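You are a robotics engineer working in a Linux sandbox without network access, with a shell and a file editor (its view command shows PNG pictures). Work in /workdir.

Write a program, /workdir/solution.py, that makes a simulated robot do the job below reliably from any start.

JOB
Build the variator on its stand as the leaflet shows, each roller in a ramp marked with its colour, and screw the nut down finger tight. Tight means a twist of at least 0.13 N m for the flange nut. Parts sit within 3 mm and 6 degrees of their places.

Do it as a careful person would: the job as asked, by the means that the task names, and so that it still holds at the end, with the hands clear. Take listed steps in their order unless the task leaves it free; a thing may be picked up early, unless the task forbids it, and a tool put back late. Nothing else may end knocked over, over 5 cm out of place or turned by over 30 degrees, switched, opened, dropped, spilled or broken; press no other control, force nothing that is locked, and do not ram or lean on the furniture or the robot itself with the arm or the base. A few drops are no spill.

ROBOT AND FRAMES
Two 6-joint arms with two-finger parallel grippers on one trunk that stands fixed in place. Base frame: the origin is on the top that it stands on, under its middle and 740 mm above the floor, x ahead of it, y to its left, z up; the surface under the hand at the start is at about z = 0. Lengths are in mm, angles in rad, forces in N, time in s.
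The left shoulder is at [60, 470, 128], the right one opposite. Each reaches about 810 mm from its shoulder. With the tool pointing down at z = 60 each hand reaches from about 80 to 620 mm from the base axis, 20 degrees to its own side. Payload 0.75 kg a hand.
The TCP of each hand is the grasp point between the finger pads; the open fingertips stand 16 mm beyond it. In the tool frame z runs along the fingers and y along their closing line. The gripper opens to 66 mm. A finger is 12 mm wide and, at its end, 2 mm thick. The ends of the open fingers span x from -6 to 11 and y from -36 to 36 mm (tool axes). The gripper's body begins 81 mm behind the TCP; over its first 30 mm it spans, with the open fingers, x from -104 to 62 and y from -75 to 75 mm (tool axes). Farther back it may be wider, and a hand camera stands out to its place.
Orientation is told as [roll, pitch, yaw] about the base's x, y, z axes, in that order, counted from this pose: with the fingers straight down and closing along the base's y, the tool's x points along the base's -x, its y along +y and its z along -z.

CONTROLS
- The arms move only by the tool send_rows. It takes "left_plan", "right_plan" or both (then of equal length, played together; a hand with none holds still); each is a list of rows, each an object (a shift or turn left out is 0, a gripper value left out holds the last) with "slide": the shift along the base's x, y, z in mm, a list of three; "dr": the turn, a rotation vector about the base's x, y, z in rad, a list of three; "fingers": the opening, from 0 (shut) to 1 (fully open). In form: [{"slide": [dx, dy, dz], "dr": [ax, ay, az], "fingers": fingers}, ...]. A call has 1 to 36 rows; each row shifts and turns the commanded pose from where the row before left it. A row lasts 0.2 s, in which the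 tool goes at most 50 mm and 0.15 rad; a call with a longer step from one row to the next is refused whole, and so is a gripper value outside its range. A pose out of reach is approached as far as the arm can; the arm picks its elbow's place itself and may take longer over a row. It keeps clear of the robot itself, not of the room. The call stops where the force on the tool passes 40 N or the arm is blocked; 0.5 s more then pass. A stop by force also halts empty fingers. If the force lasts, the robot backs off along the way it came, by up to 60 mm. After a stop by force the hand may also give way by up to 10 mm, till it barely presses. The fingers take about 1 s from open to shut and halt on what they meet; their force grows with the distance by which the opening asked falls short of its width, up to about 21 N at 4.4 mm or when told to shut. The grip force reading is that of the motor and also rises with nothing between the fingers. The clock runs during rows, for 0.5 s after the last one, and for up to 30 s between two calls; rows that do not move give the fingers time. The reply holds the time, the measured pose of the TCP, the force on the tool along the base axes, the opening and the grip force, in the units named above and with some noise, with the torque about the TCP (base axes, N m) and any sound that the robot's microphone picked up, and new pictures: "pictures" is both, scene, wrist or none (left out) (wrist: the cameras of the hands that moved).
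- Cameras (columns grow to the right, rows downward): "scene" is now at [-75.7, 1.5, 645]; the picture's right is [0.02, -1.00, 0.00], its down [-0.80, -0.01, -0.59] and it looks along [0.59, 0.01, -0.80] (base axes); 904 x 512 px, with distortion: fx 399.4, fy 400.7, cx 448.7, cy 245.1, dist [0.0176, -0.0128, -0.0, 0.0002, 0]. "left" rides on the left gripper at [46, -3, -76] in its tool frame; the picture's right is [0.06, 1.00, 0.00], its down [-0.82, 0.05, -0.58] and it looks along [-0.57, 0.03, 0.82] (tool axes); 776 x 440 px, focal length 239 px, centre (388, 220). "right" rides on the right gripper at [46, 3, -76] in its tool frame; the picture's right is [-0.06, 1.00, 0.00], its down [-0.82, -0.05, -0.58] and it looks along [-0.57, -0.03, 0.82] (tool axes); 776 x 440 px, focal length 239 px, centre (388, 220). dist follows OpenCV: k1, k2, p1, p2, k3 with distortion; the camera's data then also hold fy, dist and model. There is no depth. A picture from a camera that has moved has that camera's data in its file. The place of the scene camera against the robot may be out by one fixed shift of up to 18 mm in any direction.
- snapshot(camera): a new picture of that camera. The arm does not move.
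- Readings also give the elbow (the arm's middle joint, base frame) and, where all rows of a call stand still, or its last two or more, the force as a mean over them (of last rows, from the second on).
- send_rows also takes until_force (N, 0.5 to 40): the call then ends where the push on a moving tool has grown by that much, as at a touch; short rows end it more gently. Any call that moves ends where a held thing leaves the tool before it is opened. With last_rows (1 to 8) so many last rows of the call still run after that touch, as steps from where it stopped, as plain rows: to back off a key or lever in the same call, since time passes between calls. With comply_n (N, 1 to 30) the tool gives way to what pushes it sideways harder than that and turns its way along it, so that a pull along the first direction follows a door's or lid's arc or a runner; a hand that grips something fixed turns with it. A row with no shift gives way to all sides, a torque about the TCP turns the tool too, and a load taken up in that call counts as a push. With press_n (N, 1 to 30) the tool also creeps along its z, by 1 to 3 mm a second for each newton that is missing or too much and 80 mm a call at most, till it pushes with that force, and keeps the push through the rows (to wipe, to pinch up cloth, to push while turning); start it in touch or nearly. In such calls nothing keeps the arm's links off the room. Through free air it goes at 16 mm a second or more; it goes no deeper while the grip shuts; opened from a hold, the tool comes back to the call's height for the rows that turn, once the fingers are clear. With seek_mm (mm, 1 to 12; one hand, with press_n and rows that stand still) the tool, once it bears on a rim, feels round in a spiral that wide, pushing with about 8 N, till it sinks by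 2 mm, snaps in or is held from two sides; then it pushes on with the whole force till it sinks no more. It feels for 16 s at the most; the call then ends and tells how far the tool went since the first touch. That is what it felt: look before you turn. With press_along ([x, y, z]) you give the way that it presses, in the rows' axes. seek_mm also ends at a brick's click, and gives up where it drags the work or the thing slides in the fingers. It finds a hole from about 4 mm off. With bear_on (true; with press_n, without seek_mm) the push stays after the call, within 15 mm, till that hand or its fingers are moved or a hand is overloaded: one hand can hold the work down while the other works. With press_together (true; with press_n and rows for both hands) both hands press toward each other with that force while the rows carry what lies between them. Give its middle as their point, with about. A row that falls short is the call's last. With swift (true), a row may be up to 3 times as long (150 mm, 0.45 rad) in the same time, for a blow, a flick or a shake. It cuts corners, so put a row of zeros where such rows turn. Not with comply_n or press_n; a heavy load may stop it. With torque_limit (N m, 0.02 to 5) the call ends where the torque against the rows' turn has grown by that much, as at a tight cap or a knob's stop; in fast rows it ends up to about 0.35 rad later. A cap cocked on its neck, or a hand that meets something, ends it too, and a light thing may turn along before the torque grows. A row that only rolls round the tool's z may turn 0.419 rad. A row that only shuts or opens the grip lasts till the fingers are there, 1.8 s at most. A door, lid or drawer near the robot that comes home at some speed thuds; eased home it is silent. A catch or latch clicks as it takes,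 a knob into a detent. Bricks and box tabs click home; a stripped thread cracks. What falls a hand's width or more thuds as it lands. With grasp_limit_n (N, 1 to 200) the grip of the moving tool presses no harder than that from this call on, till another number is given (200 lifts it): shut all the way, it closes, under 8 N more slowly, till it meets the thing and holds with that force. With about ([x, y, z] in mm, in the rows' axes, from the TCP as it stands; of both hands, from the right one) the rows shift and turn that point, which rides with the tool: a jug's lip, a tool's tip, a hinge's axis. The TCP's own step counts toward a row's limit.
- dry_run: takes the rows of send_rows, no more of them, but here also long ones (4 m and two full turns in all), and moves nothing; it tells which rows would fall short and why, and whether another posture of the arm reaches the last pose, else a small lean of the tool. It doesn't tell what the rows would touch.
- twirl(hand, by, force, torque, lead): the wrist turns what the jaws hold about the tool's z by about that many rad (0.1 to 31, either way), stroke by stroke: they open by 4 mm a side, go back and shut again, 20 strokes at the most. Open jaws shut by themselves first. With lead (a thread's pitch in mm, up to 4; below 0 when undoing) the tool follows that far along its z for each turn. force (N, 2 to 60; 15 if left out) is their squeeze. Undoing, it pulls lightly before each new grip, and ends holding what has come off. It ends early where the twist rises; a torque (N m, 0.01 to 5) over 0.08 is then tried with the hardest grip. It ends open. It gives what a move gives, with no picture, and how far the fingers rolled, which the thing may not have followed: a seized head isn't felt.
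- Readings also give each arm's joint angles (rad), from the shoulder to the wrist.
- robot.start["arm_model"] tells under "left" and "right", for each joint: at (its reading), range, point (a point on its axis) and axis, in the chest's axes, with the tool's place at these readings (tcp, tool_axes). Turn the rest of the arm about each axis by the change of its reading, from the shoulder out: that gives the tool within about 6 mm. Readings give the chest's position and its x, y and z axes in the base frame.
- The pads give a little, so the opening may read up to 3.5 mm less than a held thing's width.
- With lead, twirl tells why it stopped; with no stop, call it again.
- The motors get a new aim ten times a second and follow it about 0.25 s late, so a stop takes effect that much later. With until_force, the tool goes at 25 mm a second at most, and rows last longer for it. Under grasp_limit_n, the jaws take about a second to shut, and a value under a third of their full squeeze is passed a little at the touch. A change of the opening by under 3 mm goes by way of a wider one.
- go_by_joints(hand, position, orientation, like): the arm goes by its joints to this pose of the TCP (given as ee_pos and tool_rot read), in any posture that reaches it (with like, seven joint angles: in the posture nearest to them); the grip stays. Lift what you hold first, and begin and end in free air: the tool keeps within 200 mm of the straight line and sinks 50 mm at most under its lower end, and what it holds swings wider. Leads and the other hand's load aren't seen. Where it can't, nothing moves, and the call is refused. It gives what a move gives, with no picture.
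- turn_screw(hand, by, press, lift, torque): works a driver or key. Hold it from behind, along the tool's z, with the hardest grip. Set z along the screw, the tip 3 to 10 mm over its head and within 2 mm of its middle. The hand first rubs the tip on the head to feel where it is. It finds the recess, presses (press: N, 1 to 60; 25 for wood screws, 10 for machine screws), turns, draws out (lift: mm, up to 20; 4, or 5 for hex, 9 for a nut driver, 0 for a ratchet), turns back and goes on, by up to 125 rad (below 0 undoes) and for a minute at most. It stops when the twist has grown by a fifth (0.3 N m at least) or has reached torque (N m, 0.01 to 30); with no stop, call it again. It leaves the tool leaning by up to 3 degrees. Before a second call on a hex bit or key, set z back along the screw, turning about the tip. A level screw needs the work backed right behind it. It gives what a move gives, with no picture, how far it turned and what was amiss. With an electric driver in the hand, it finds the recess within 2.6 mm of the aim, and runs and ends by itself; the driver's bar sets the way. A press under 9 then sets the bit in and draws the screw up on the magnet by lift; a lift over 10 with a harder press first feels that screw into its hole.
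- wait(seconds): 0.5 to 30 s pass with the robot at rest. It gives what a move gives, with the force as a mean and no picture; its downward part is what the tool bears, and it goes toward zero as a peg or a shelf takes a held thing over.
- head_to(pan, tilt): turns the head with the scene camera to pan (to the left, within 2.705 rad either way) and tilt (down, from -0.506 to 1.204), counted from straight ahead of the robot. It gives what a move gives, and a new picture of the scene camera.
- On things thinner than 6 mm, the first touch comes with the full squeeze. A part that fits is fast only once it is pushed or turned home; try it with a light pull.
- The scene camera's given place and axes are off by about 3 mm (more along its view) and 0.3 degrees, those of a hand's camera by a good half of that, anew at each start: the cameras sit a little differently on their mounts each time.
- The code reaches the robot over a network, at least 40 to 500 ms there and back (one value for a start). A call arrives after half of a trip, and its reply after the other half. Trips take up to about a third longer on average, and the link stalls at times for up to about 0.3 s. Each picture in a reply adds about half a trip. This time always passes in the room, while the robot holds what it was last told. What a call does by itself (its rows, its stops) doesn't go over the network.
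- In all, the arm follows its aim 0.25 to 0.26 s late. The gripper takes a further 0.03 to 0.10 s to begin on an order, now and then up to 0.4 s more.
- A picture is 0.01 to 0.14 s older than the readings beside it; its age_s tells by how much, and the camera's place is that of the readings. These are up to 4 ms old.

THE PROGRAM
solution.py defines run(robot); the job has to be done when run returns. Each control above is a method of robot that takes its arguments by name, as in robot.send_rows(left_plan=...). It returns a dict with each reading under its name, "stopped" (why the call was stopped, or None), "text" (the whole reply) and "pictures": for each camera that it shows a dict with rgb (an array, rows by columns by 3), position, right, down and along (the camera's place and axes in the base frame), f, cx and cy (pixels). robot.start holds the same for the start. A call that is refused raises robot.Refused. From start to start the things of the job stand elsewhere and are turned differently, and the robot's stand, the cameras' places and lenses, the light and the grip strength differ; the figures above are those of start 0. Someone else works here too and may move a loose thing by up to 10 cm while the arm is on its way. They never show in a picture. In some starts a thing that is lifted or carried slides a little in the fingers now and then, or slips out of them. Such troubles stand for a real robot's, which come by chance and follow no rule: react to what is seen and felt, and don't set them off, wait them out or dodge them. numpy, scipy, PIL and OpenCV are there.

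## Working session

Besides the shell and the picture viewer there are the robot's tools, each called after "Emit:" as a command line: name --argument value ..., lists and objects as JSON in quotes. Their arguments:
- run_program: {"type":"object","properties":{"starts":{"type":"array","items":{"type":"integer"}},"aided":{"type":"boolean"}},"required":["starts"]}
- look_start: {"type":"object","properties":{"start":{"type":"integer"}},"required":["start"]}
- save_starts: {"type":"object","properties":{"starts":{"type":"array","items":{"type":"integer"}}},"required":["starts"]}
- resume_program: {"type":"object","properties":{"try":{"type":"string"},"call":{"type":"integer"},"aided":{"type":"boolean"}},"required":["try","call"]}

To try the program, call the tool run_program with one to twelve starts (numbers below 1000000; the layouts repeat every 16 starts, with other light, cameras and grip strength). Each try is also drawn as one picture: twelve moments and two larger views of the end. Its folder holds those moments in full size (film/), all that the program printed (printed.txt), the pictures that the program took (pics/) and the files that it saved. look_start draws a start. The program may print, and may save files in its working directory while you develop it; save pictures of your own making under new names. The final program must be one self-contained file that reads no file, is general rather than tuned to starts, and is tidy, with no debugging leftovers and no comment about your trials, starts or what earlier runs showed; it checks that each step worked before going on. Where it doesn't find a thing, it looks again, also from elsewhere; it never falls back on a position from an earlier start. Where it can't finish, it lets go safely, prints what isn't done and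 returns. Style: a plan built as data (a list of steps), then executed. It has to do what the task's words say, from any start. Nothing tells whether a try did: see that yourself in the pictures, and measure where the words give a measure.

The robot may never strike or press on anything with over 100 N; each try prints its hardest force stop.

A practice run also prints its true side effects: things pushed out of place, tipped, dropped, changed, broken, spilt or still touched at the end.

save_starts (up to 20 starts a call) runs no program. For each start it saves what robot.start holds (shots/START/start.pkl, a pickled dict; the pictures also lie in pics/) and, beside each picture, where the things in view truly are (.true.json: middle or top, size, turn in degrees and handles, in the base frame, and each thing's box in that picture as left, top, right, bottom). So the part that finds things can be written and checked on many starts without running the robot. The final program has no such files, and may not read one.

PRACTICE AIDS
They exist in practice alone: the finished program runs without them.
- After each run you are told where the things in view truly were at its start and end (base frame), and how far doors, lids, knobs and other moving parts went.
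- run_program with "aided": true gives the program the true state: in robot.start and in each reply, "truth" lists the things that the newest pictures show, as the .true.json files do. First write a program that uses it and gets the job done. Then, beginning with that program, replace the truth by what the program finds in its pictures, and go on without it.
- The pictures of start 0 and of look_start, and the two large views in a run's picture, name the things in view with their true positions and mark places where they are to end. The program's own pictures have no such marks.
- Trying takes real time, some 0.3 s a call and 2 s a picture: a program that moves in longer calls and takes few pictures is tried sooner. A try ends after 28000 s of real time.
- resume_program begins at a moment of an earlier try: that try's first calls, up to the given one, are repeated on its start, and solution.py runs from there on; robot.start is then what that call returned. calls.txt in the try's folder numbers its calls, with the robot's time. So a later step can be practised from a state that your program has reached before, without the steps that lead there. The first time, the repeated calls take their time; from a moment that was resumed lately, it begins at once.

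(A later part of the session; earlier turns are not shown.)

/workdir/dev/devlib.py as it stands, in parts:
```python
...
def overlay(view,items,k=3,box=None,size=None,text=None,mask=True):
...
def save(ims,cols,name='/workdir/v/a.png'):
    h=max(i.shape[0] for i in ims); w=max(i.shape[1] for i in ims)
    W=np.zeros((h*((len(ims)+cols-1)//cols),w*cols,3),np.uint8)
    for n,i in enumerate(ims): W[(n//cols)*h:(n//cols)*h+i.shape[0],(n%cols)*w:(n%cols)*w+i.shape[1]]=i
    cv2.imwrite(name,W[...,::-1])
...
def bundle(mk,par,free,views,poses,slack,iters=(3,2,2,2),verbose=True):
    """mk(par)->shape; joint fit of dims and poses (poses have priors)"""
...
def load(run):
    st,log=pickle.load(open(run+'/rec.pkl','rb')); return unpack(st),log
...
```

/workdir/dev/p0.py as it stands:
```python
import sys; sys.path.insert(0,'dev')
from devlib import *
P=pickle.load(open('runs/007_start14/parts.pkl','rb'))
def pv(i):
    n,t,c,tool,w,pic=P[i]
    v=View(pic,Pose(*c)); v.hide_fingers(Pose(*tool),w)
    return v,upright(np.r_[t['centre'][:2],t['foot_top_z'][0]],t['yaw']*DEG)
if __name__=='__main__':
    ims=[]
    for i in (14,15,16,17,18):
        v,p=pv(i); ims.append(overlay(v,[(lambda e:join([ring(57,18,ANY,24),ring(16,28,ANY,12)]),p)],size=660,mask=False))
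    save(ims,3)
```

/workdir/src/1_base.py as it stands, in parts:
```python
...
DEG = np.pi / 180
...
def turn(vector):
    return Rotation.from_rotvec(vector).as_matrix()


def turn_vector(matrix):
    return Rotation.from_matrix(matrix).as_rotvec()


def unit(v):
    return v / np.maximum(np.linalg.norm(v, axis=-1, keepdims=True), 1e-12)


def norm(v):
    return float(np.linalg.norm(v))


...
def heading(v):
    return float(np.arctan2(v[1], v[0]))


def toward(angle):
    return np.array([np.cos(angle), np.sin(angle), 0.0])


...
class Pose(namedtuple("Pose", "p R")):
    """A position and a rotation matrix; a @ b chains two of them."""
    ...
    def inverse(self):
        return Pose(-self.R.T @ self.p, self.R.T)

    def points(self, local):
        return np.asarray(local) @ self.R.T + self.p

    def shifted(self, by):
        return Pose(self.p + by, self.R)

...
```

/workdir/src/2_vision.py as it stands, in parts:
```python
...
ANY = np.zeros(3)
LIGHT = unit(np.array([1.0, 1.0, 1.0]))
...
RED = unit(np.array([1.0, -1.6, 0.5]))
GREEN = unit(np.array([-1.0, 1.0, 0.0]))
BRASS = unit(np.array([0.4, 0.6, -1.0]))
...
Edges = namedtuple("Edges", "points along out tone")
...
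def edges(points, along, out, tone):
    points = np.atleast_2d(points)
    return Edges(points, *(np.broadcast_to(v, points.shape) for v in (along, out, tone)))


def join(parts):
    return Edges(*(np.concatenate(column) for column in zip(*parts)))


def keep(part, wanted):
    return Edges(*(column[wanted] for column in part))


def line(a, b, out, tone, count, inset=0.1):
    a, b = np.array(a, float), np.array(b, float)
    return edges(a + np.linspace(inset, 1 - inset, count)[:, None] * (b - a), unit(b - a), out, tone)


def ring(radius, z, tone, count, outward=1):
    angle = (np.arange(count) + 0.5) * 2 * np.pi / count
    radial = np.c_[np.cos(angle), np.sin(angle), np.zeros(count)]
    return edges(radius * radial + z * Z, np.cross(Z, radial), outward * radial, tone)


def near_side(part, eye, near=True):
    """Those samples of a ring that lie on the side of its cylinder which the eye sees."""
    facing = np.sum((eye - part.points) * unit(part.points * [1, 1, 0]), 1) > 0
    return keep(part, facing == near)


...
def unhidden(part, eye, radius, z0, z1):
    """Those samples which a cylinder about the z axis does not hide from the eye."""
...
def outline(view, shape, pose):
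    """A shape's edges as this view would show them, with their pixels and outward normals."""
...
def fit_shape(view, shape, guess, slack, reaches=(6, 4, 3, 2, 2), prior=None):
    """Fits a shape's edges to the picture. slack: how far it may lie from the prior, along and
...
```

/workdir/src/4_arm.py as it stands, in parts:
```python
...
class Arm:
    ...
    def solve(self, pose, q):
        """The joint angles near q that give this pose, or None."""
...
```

View /workdir/v/a.png

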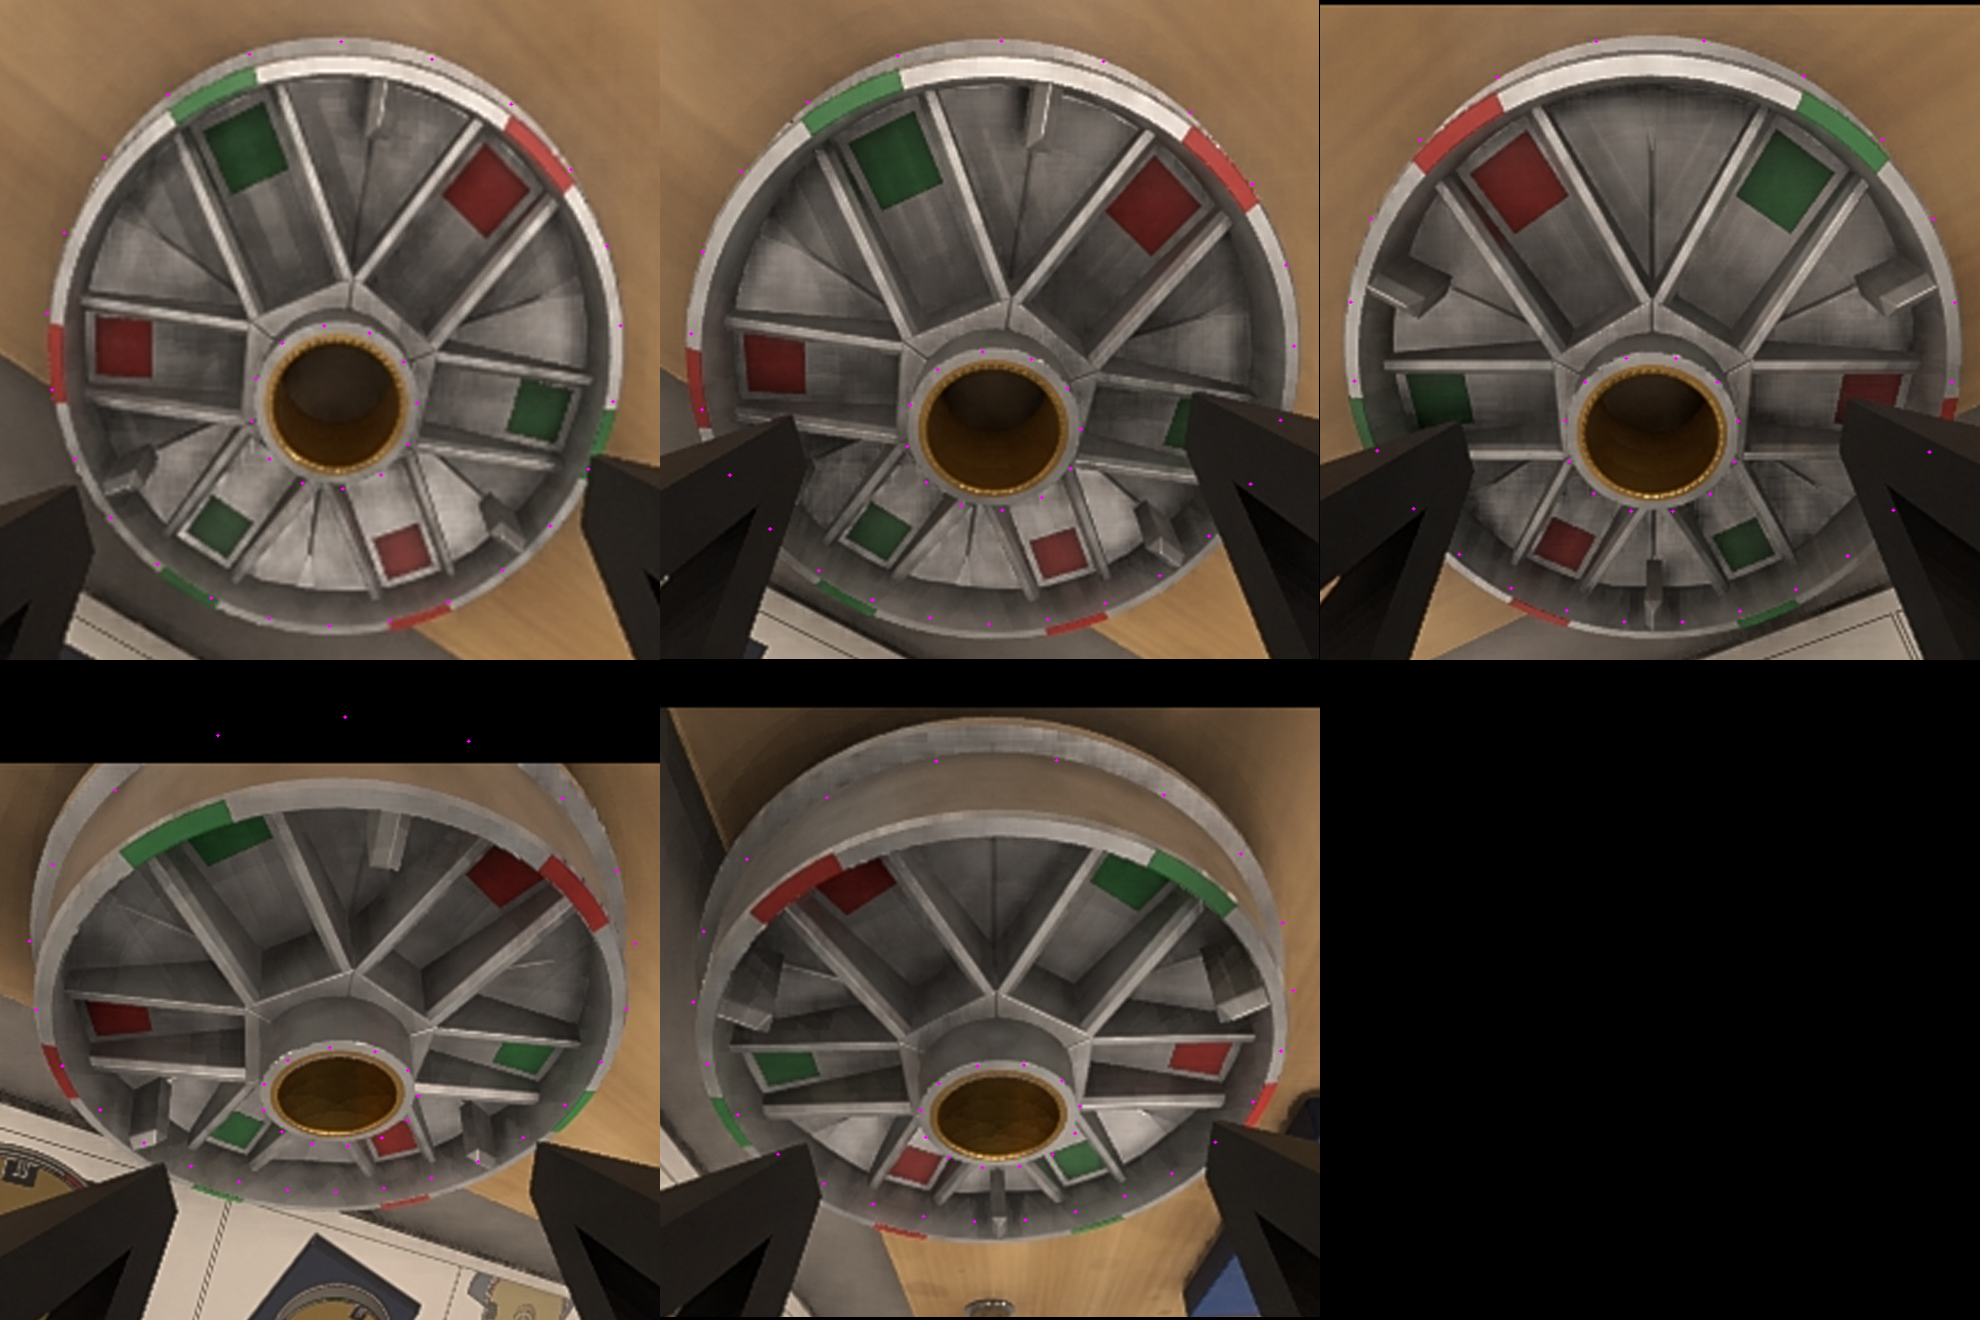

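```bash
cd /workdir && cat >> dev/p0.py <<'E'
def boxof(v,items):
    a=np.vstack([outline(v,s,p)[1] for s,p in items]); a=a[(a[:,0]>0)&(a[:,0]<776)&(a[:,1]>0)&(a[:,1]<440)]
    c=(a.min(0)+a.max(0))/2; h=max((a.max(0)-a.min(0)).max()/2+12,30); return (int(c[0]-h),int(c[1]-h),int(c[0]+h),int(c[1]+h))
def tri(ids,shape,pts,size=660,cols=3,name=''):
    A=np.zeros((3,3));b=np.zeros(3);rays=[]
    for (x,y) in pts:
        n=int(x//size)+cols*int(y//size); v,p=pv(ids[n]); bx=boxof(v,[(shape,p)]); k=size/(bx[2]-bx[0])
        u=(np.array([x%size,y%size])+.5)/k+bx[:2]-.5
        d=p.R.T@v.camera.R@unit(np.r_[(u-v.centre)/v.focal,1]); o=p.inverse().points(v.camera.p)
        M=np.eye(3)-np.outer(d,d); A+=M; b+=M@o; rays.append((M,o))
    q=np.linalg.solve(A,b); a=np.degrees(heading(q)); k=round(a/60); l=turn(-k*60*DEG*Z)@q
    print(name,q,'r %.1f ang %.1f'%(norm(q[:2]),a),'local',l,'res',np.round([norm(M@(q-o)) for M,o in rays],1))
E
cat > dev/p1.py <<'E'
import sys; sys.path.insert(0,'dev')
from p0 import *
sh=lambda e:join([ring(57,18,ANY,24),ring(16,28,ANY,12)]); ids=(14,15,16,17,18)
T=lambda n,*p: tri(ids,sh,p,name=n)
T('green mark outer end',(255,68),(899,70),(224,801))
T('green mark inner end',(258,83),(903,90),(231,820))
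T('green mark outer other',(170,110),(801,123),(120,854))
T('red mark outer',(512,114),(1193,127),(555,857))
T('red mark outer2',(578,186),(1260,203),(608,918))
T('hex corner',(352,281),(1010,298),(353,970))
T('hex corner2',(247,322),(901,345),(247,1012))
T('hub top centre',(337,404),(993,428),(1652,432),(337,1093),(999,1115))
T('red sq inner a',(441,198),(1106,217),(468,876))
T('red sq inner b',(487,238),(1153,255),(509,907))
T('red sq left inner a',(152,322),(804,342),(150,1008))
T('red sq left inner b',(152,377),(805,394),(150,1031))
T('red sq left outer a',(96,316),(746,335),(86,1002))
T('red sq left outer b',(96,371),(747,389),(95,1030))
T('wall end',(82,300),(728,320),(68,993))
T('wall end2',(92,400),(737,418),(90,1063))
T('rib top inner',(372,130),(1036,140),(386,866))
T('rib2 top',(122,487),(145,1141))
T('ramp inner corner',(1575,335),(920,988))
E
python dev/p1.py
```

```text
green mark outer end [33.81 43.07 26.36] r 54.8 ang 51.9 local [54.21 -7.75 26.36] res [0.4 0.  0.4]
green mark inner end [32.47 41.53 26.26] r 52.7 ang 52.0 local [52.2  -7.35 26.26] res [0.4 0.2 0.4]
green mark outer other [20.81 50.42 26.58] r 54.5 ang 67.6 local [54.07  7.18 26.58] res [0.6 0.4 0.4]
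red mark outer [54.29  7.73 26.82] r 54.8 ang 8.1 local [54.29  7.73 26.82] res [0.4 0.2 0.3]
red mark outer2 [54.36 -8.15 24.73] r 55.0 ang -8.5 local [54.36 -8.15 24.73] res [0.7 0.2 0.8]
hex corner [18.58 10.83 15.85] r 21.5 ang 30.2 local [ 18.67 -10.67  15.85] res [0.4 0.2 0.3]
hex corner2 [ 0.29 21.82 17.59] r 21.8 ang 89.2 local [19.04 10.65 17.59] res [0.2 0.2 0.1]
hub top centre [ 0.3  -0.   25.58] r 0.3 ang -0.4 local [ 0.3  -0.   25.58] res [0.7 0.5 0.4 0.6 0.7]
red sq inner a [39.33  5.65 11.36] r 39.7 ang 8.2 local [39.33  5.65 11.36] res [0.4 0.6 0.9]
red sq inner b [39.92 -5.89  9.15] r 40.4 ang -8.4 local [39.92 -5.89  9.15] res [0.1 0.3 0.3]
red sq left inner a [-11.41  36.04  15.86] r 37.8 ang 107.6 local [36.92 -8.14 15.86] res [0.2 0.1 0.1]
red sq left inner b [-23.7   31.13   9.3 ] r 39.1 ang 127.3 local [38.81  4.96  9.3 ] res [0.6 0.3 0.7]
red sq left outer a [-17.52  45.33  15.16] r 48.6 ang 111.1 local [48.02 -7.49 15.16] res [0.1 0.3 0.3]
red sq left outer b [-29.53  40.8   10.22] r 50.4 ang 125.9 local [50.1   5.18 10.22] res [0.5 0.3 0.3]
wall end [-16.26  48.75  16.32] r 51.4 ang 108.4 local [ 50.34 -10.29  16.32] res [0.  0.1 0.1]
wall end2 [-33.6   39.16  15.2 ] r 51.6 ang 130.6 local [50.71  9.52 15.2 ] res [1.4 0.3 1.2]
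rib top inner [39.33 23.51 25.52] r 45.8 ang 30.9 local [ 40.02 -22.3   25.52] res [0.1 0.1 0.1]
rib2 top [-41.34  24.37  24.59] r 48.0 ang 149.5 local [41.78 23.62 24.59] res [0.6 0.6]
ramp inner corner [ 0.18  9.72 -3.4 ] r 9.7 ang 88.9 local [ 8.51  4.7  -3.4 ] res [16.1 16.1]
```

```bash
cd /workdir && cat > dev/p1.py <<'E'
import sys; sys.path.insert(0,'dev')
from p0 import *
def turned(part,a):
    R=turn(a*Z); return Edges(part.points@R.T,part.along@R.T,part.out@R.T,part.tone)
def arc(r,z,a0,a1,tone,n,outward=1):
    angle=a0+(np.arange(n)+.5)/n*(a1-a0); radial=np.c_[np.cos(angle),np.sin(angle),np.zeros(n)]
    return edges(r*radial+z*Z,np.cross(Z,radial),outward*radial,tone)
def mk(d):
    def shape(eye):
        top=[];low=[]
        for k in range(6):
            tone=(RED,GREEN)[k%2]; h=d['ma']/54
            m=[arc(d['ro'],d['hm'],-.8*h,.8*h,tone,4),arc(d['ri'],d['hm'],-.8*h,.8*h,tone,4,-1)]
            m+=[line(toward(s*h)*d['ri']+d['hm']*Z,toward(s*h)*d['ro']+d['hm']*Z,s*Y,tone,2,.35) for s in(-1,1)]
            m+=[arc(d['ri'],d['hr'],1.3*h,np.pi/3-1.3*h,ANY,6,-1),arc(d['ro'],d['hr'],1.3*h,np.pi/3-1.3*h,ANY,6)]
            top.append(turned(join(m),k*np.pi/3))
            a=np.array([d['x0'],d['w'],d['z0']]); b=np.array([d['x1'],d['w'],d['z1']]); M=np.array([1,-1,1])
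            q=[line(a,a*M,-X,tone,4,.15),line(b,b*M,X,tone,4,.15),line(a,b,Y,tone,4,.15),line(a*M,b*M,-Y,tone,4,.15)]
            for s in(-1,1):
                q+=[line([22,s*d['wi'],d['hw']],[48,s*d['wi'],d['hw']],-s*Y,LIGHT,5),line([22,s*d['wo'],d['hw']],[48,s*d['wo'],d['hw']],s*Y,LIGHT,5)]
            low.append(turned(join(q),k*np.pi/3))
        low=unhidden(join(low),eye,16.5,10,26.5)
        t=(d['hr']-low.points[:,2:])/(eye[2]-low.points[:,2:]); low=keep(low,np.linalg.norm((low.points+t*(eye-low.points))[:,:2],axis=1)<51.5)
        hub=[ring(d['rb'],d['hh'],BRASS,24),ring(d['rh'],d['hh'],LIGHT,24),ring(d['rbi'],d['hh'],LIGHT,24,-1)]
        foot=unhidden(ring(d['rf'],d['hf'],ANY,48),eye,55.3,d['hf']+1,26)
        return join(top+[low,foot]+hub)
    return shape
par=dict(ro=54.8,ri=52.2,hm=26.3,hr=26,ma=7.6,x0=39,x1=50,w=6,z0=10,z1=12,wi=8,wo=10,hw=16.5,rb=13.5,rh=16,rbi=12,hh=26,rf=57,hf=1)
if __name__=='__main__':
    V,Q=zip(*[pv(i) for i in (14,15,16,17,18)])
    par,poses=bundle(mk,par,list(par),V,Q,[.3,.3,.15,.01,.01,.02],(4,3,3,3,2,2,2))
    for p,q in zip(poses,Q): print(p.p-q.p,np.degrees(turn_vector(p.R@q.R.T)))
    save([overlay(v,[(mk(par),p)],size=660,mask=False) for v,p in list(zip(V,poses))[1:]],2)
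E
python dev/p1.py
```

```text
{'ro': 54.55, 'ri': 52.22, 'hm': 25.98, 'hr': 25.81, 'ma': 7.46, 'x0': 39.06, 'x1': 49.85, 'w': 5.84, 'z0': 8.4, 'z1': 11.0, 'wi': 8.84, 'wo': 10.53, 'hw': 15.98, 'rb': 13.79, 'rh': 15.88, 'rbi': 12.25, 'hh': 26.92, 'rf': 57.02, 'hf': 1.85} share [0.84 0.89]
[-0.6   0.06 -0.08] [ 0.01 -0.17  0.06]
[-0.32 -0.16 -0.  ] [0.13 0.03 0.02]
[-0.16  0.17 -0.  ] [ 0.09 -0.01  0.06]
[ 0.22 -0.35 -0.09] [ 0.03  0.03 -0.08]
[0.34 0.3  0.19] [ 0.21  0.07 -0.01]
```

View /workdir/v/a.png

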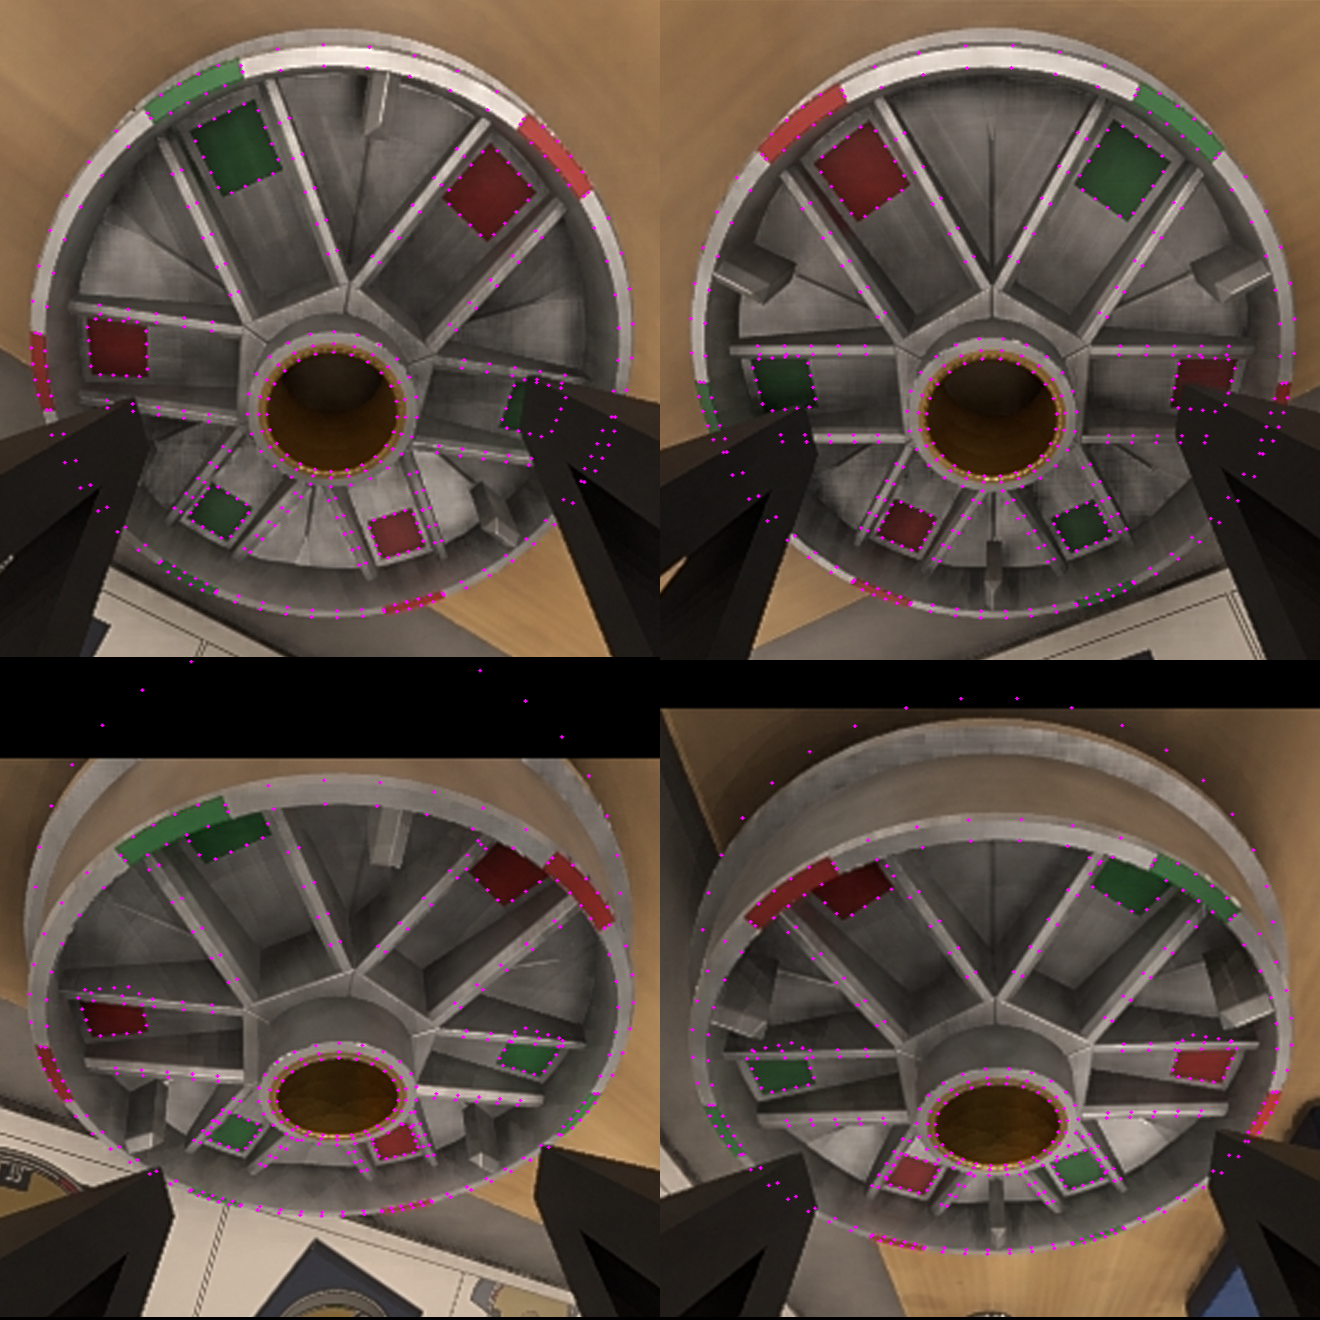

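```bash
cd /workdir && cat > dev/p2.py <<'E'
import sys; sys.path.insert(0,'dev')
from p0 import *
sh=lambda e:join([ring(50,5,ANY,12),ring(13,23,ANY,6)]); ids=(0,1,2,3,4,5)
if __name__=='__main__':
    save([overlay(pv(i)[0],[(sh,pv(i)[1])],size=660,mask=False) for i in ids],3)
E
python dev/p2.py
```

```text
(no output)
```

View /workdir/v/a.png

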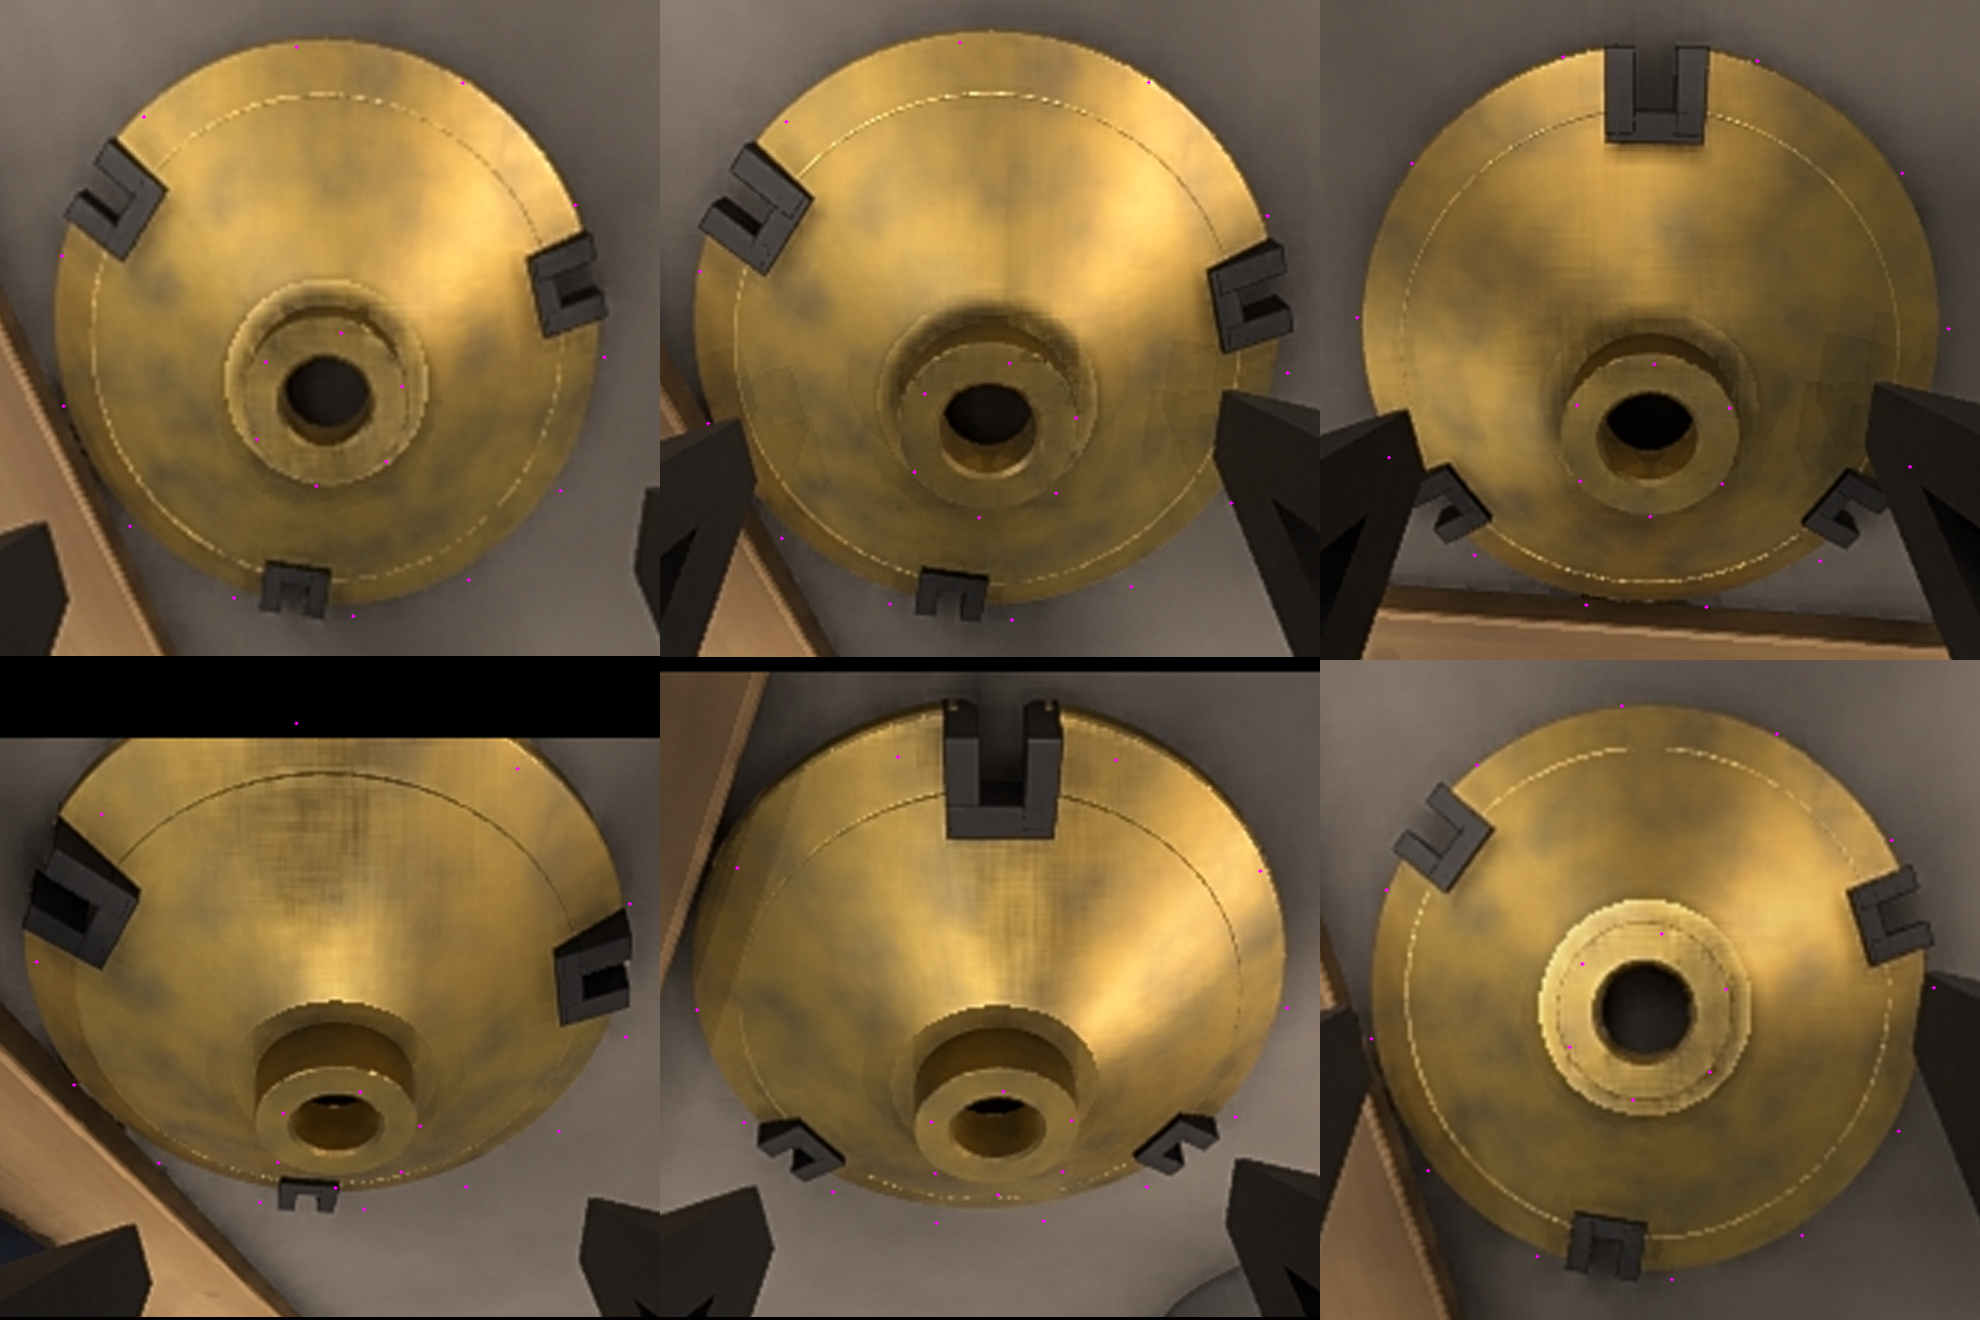

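```bash
cd /workdir && cat > dev/p2b.py <<'E'
import sys; sys.path.insert(0,'dev')
from p2 import *
T=lambda n,*p: tri(ids,sh,p,name=n)
T('slide inner corner a',(167,189),(812,201),(1705,143),(139,891),(1494,829))
T('slide inner corner b',(122,261),(766,275),(1607,143),(101,968),(1448,891))
T('slide outer b',(64,214),(699,229),(1605,47),(25,922),(1394,848))
T('slot bottom a',(1678,111),(97,906))
T('slot bottom b',(1634,111),(81,936))
T('hub top centre',(326,399),(989,424),(1649,433),(337,1121),(997,1124),(1644,1013))
T('slide2 inner',(527,259),(1208,271),(554,950),(1846,891))
T('slide2 inner',(544,338),(1226,353),(561,1025),(1869,966))
E
python dev/p2b.py
```

```text
slide inner corner a [-15.13  26.43  21.96] r 30.5 ang 119.8 local [30.45 -0.11 21.96] res [13.3 13.2 53.9 18.1 12.5]
slide inner corner b [-20.26  21.41  25.3 ] r 29.5 ang 133.4 local [28.67  6.84 25.3 ] res [13.8 12.5 52.  16.7 14.3]
slide outer b [-18.53  30.81  51.62] r 36.0 ang 121.0 local [35.95  0.65 51.62] res [16.8 13.4 59.  27.4 20.3]
slot bottom a [ 2.7  29.61 24.47] r 29.7 ang 84.8 local [26.99 12.46 24.47] res [37.3 37.3]
slot bottom b [ 1.3  32.88 30.18] r 32.9 ang 87.7 local [29.12 15.32 30.18] res [36.2 36.2]
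hub top centre [-0.76  0.45 18.22] r 0.9 ang 149.3 local [ 0.77  0.43 18.22] res [0.4 0.7 0.4 0.8 0.5 0.2]
slide2 inner [29.71 25.97  3.65] r 39.5 ang 41.2 local [ 37.34 -12.75   3.65] res [0.5 0.2 1.  0.4]
slide2 inner [36.15 14.41  5.77] r 38.9 ang 21.7 local [36.15 14.41  5.77] res [0.3 0.5 0.9 0.2]
```

```bash
cd /workdir && cat > dev/p2b.py <<'E'
import sys; sys.path.insert(0,'dev')
from p2 import *
from p1 import turned,arc
def mk(d):
    def shape(eye):
        parts=[]
        for k in range(3):
            a=(30+120*k)*DEG; e=turn(-a*Z)@eye
            z=d['zs']; x0,x1,w,g,xg=d['x0'],d['x1'],d['w'],d['g'],d['xg']
            m=[arc(d['r'],d['zr'],12*DEG,108*DEG,BRASS,20)]
            if e[0]>x0: m.append(line([x0,-w,z],[x0,w,z],-X,-BRASS,6))
            for s in(-1,1):
                if s*e[1]<w: m.append(line([x0,s*w,z],[x1-3,s*w,z],s*Y,-BRASS,5))
                else: m.append(line([x0,s*w,d['zb0']],[x1-1,s*w,d['zb1']],s*Y,-BRASS,5))
                m.append(line([xg,s*g,z],[x1,s*g,z],-s*Y,ANY,3,.25))
                m.append(line([x1,s*g,z],[x1,s*w,z],X,ANY,2,.3))
            m.append(line([xg,-g,z],[xg,g,z],X,ANY,2,.3))
            parts.append(turned(join(m),a))
        parts+=[ring(d['rb'],d['hh'],LIGHT,24,-1),near_side(ring(d['rh'],d['hh'],LIGHT,32),eye),ring(d['rf'],d['hf'],ANY,32)]
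        return join(parts)
    return shape
par=dict(zs=4.7,x0=38.5,x1=50,w=6.7,g=2.7,xg=42,r=50,zr=1,zb0=4,zb1=1,rb=7.5,hh=18.2,rh=13,rf=17,hf=11)
if __name__=='__main__':
    V,Q=zip(*[pv(i) for i in ids])
    par,poses=bundle(mk,par,list(par),V,Q,[.3,.3,.15,.01,.01,.02],(5,4,3,3,3,2,2,2))
    for p,q in zip(poses,Q): print(p.p-q.p,np.degrees(turn_vector(p.R@q.R.T)))
    save([overlay(v,[(mk(par),p)],size=660,mask=False) for v,p in list(zip(V,poses))[1:5]],2)
E
python dev/p2b.py
```

```text
{'zs': 5.44, 'x0': 39.4, 'x1': 50.55, 'w': 6.92, 'g': 2.84, 'xg': 43.05, 'r': 50.8, 'zr': -0.84, 'zb0': 3.34, 'zb1': -0.26, 'rb': 7.61, 'hh': 18.74, 'rh': 13.84, 'rf': 18.12, 'hf': 10.51} share [0.5  0.86]
[ 0.36 -0.43 -0.07] [ 0.14 -0.05  0.34]
[ 0.55 -0.69 -0.07] [ 0.05 -0.09  0.24]
[ 0.79 -0.29  0.08] [-0.06 -0.02  0.2 ]
[ 0.38 -0.12  0.01] [-0.01  0.16  1.36]
[0.34 0.17 0.02] [-0.12 -0.07  0.22]
[ 0.24 -0.72  0.03] [-0.11  0.09  0.24]
```

View /workdir/v/a.png

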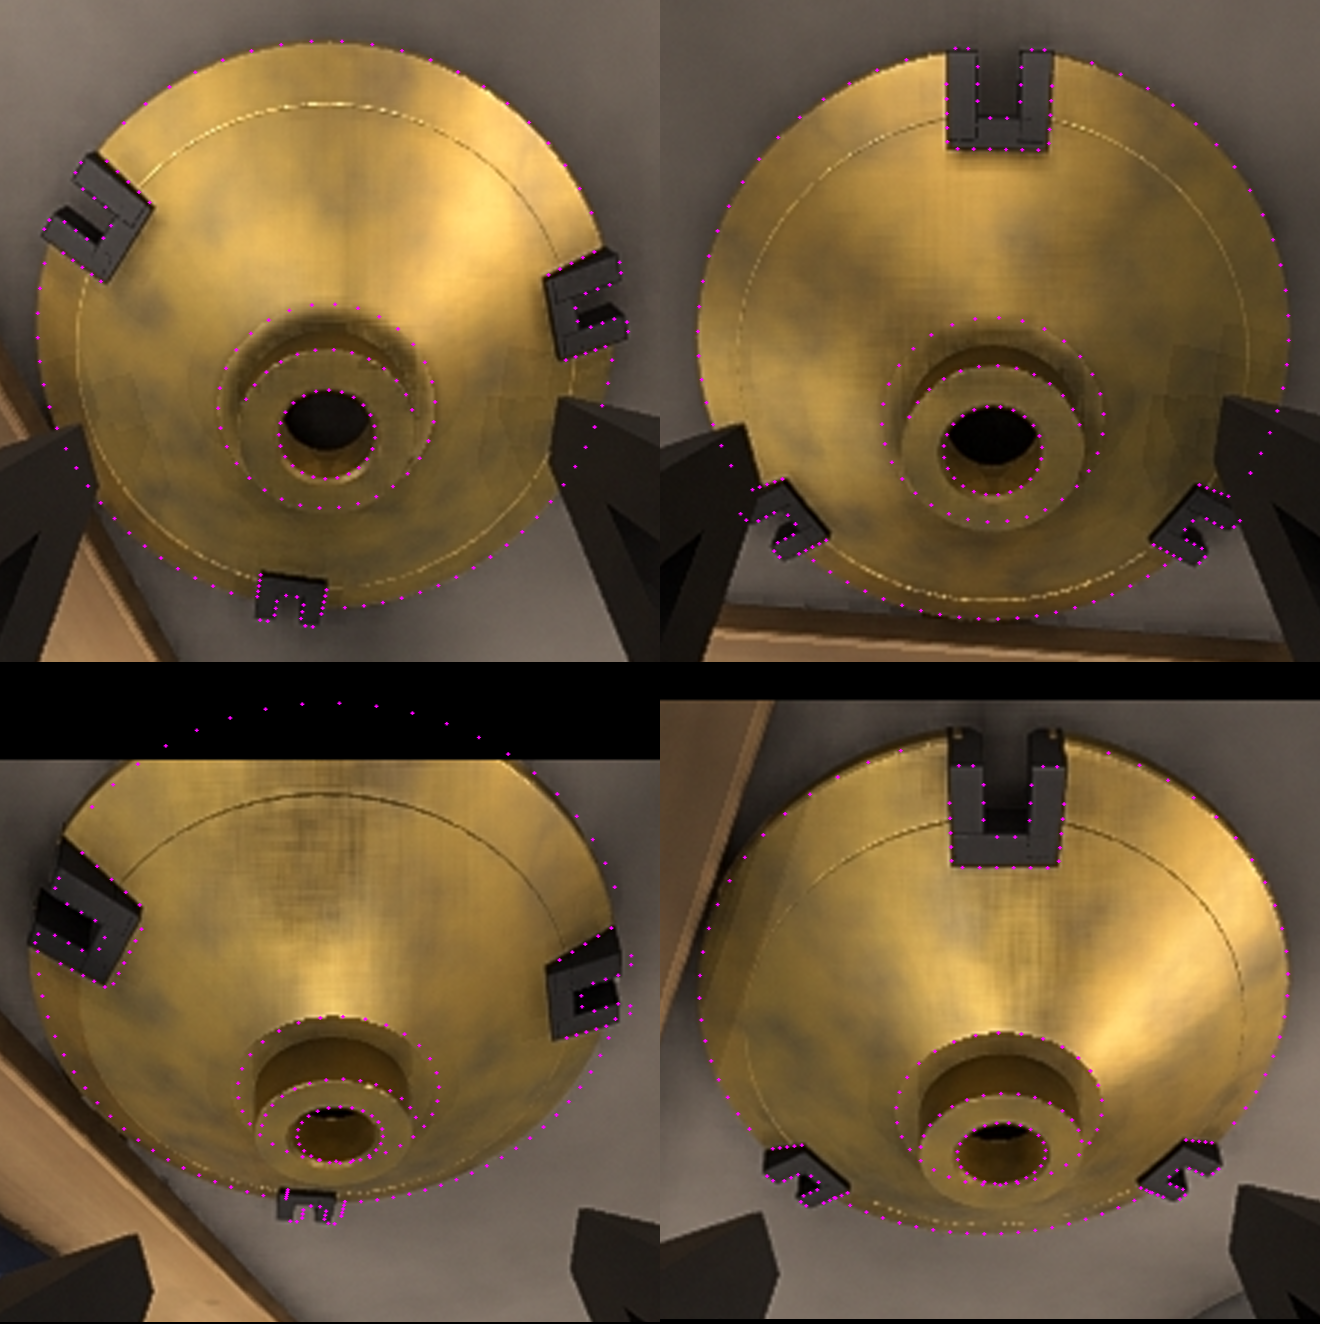

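```bash
cd /workdir && cat > dev/p2c.py <<'E'
from p2b import *
V,Q=zip(*[pv(i) for i in ids])
par={'zs': 7, 'x0': 39.4, 'x1': 50.55, 'w': 6.92, 'g': 2.84, 'xg': 43.05, 'r': 50.6, 'zr': 1., 'zb0': 5, 'zb1': 1.5, 'rb': 7.61, 'hh': 20.5, 'rh': 13.84, 'rf': 18.12, 'hf': 12.3}
Q=[fit_shape(v,mk(par),q.shifted([0,0,-1.8]),[3,3,3,.03,.03,.03],(10,6,4,3,2)).pose for v,q in zip(V,Q)]
par,poses=bundle(mk,par,[k for k in par if k not in('zr','r')],V,Q,[3,3,3,.03,.03,.03],(3,3,2,2,2))
for p,i in zip(poses,ids): q=pv(i)[1]; print(p.p-q.p,np.degrees(turn_vector(p.R@q.R.T)))
ims=[]
for i in (6,7): v,p=pv(i); ims.append(overlay(v,[(lambda e:join([ring(12,0,ANY,6),ring(6,12,ANY,3)]),p)],size=480,mask=False))
for i in (9,10,11,12,13): v,p=pv(i); ims.append(overlay(v,[(lambda e:join([ring(9,7,ANY,6),ring(9,-7,ANY,6)]),Pose(np.array([301,-195,19.]),turn(-X*np.pi/2)))],size=480,mask=False))
save(ims,4)
L=pickle.load(open('runs/004_start2/log.pkl','rb'))
for i,l in enumerate(L): print(i,[x if isinstance(x,(str,int,float)) else type(x).__name__ for x in l] if not isinstance(l,dict) else list(l)[:4])
E
cd dev && cd .. && PYTHONPATH=dev python dev/p2c.py | head -60
```

```text
Traceback (most recent call last):
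  File "/workdir/dev/p2c.py", line 1, in <module>
    from p2b import *
  File "/workdir/dev/p2b.py", line 2, in <module>
    from p2 import *
  File "/workdir/dev/p2.py", line 2, in <module>
    from p0 import *
  File "/workdir/dev/p0.py", line 2, in <module>
    from devlib import *
  File "/workdir/dev/devlib.py", line 4, in <module>
    for f in SRC: exec(compile(open(f).read(),f,'exec'),globals())
                  ~~~~^^^^^^^^^^^^^^^^^^^^^^^^^^^^^^^^^^^^^^^^^^^^
  File "/workdir/src/1_base.py", line 10, in <module>
    import cv2
ModuleNotFoundError: No module named 'cv2'
```

View /workdir/v/a.png

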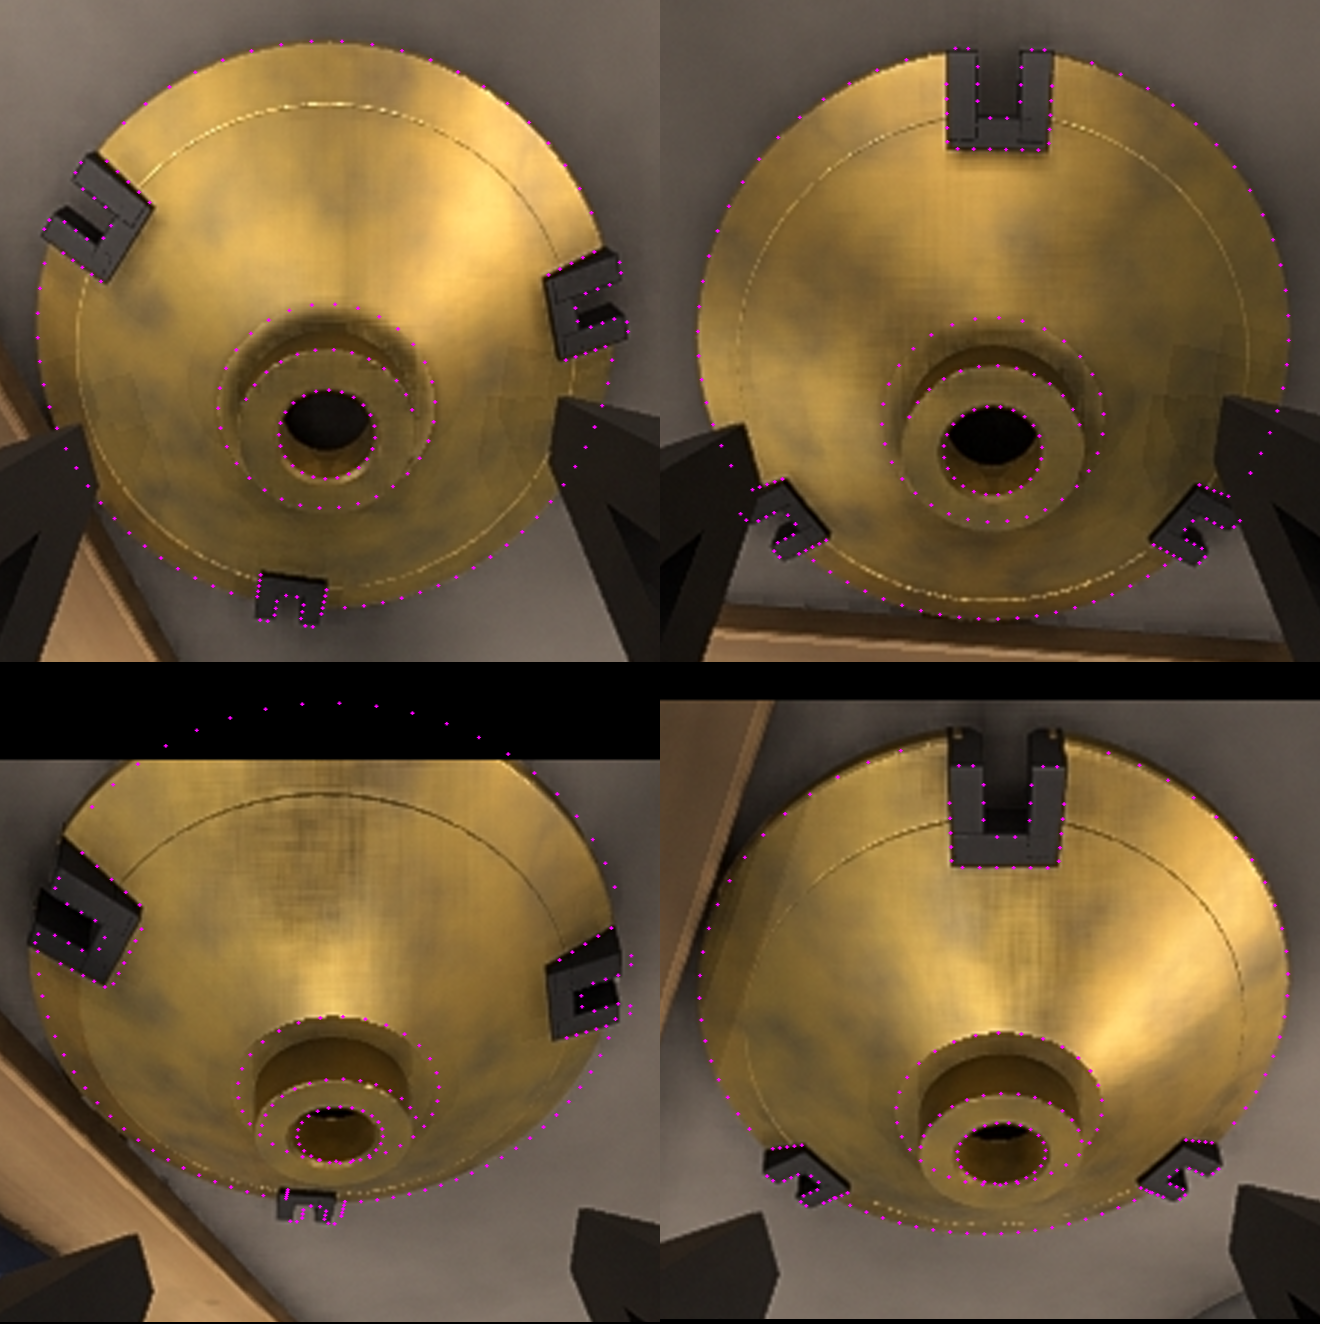

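```bash
cd /workdir && python dev/p2c.py | cut -c1-200 | head -50
```

```text
{'zs': 7.25, 'x0': 39.19, 'x1': 50.35, 'w': 6.88, 'g': 2.8, 'xg': 42.92, 'zb0': 5.1, 'zb1': 1.54, 'rb': 7.57, 'hh': 20.47, 'rh': 13.77, 'rf': 18.06, 'hf': 12.28} share [0.86 0.89]
[ 0.39 -0.59 -1.71] [ 0.04 -0.04  0.31]
[ 0.58 -0.91 -1.58] [-0.12 -0.05  0.17]
[ 0.68 -0.35 -1.2 ] [-0.11 -0.06  0.17]
[ 1.63 -0.65 -1.79] [-0.26 -0.19  0.06]
[ 0.78 -0.25 -1.19] [-0.18 -0.2   0.15]
[ 0.27 -0.85 -1.03] [-0.04  0.18  0.21]
0 ['', 'dict']
1 ['pulley160', 'dict']
2 ['pulley110', 'dict']
3 ['pulley75', 'dict']
4 ['pulley75b', 'dict']
5 ['pulley top', 'dict']
6 ['pulley side', 'dict']
7 ['', 'dict']
8 ['', 'dict']
9 ['plate150', 'dict']
10 ['plate70', 'dict']
11 ['plate side', 'dict']
12 ['roller100', 'dict']
13 ['roller55', 'dict']
14 ['', 'dict']
15 ['stand170', 'dict']
16 ['stand115', 'dict']
17 ['stand side', 'dict']
18 ['', 'dict']
19 ['', 'dict']
20 ['sleeve', 'dict']
21 ['', 'dict']
22 ['', 'dict']
23 ['nut', 'dict']
```

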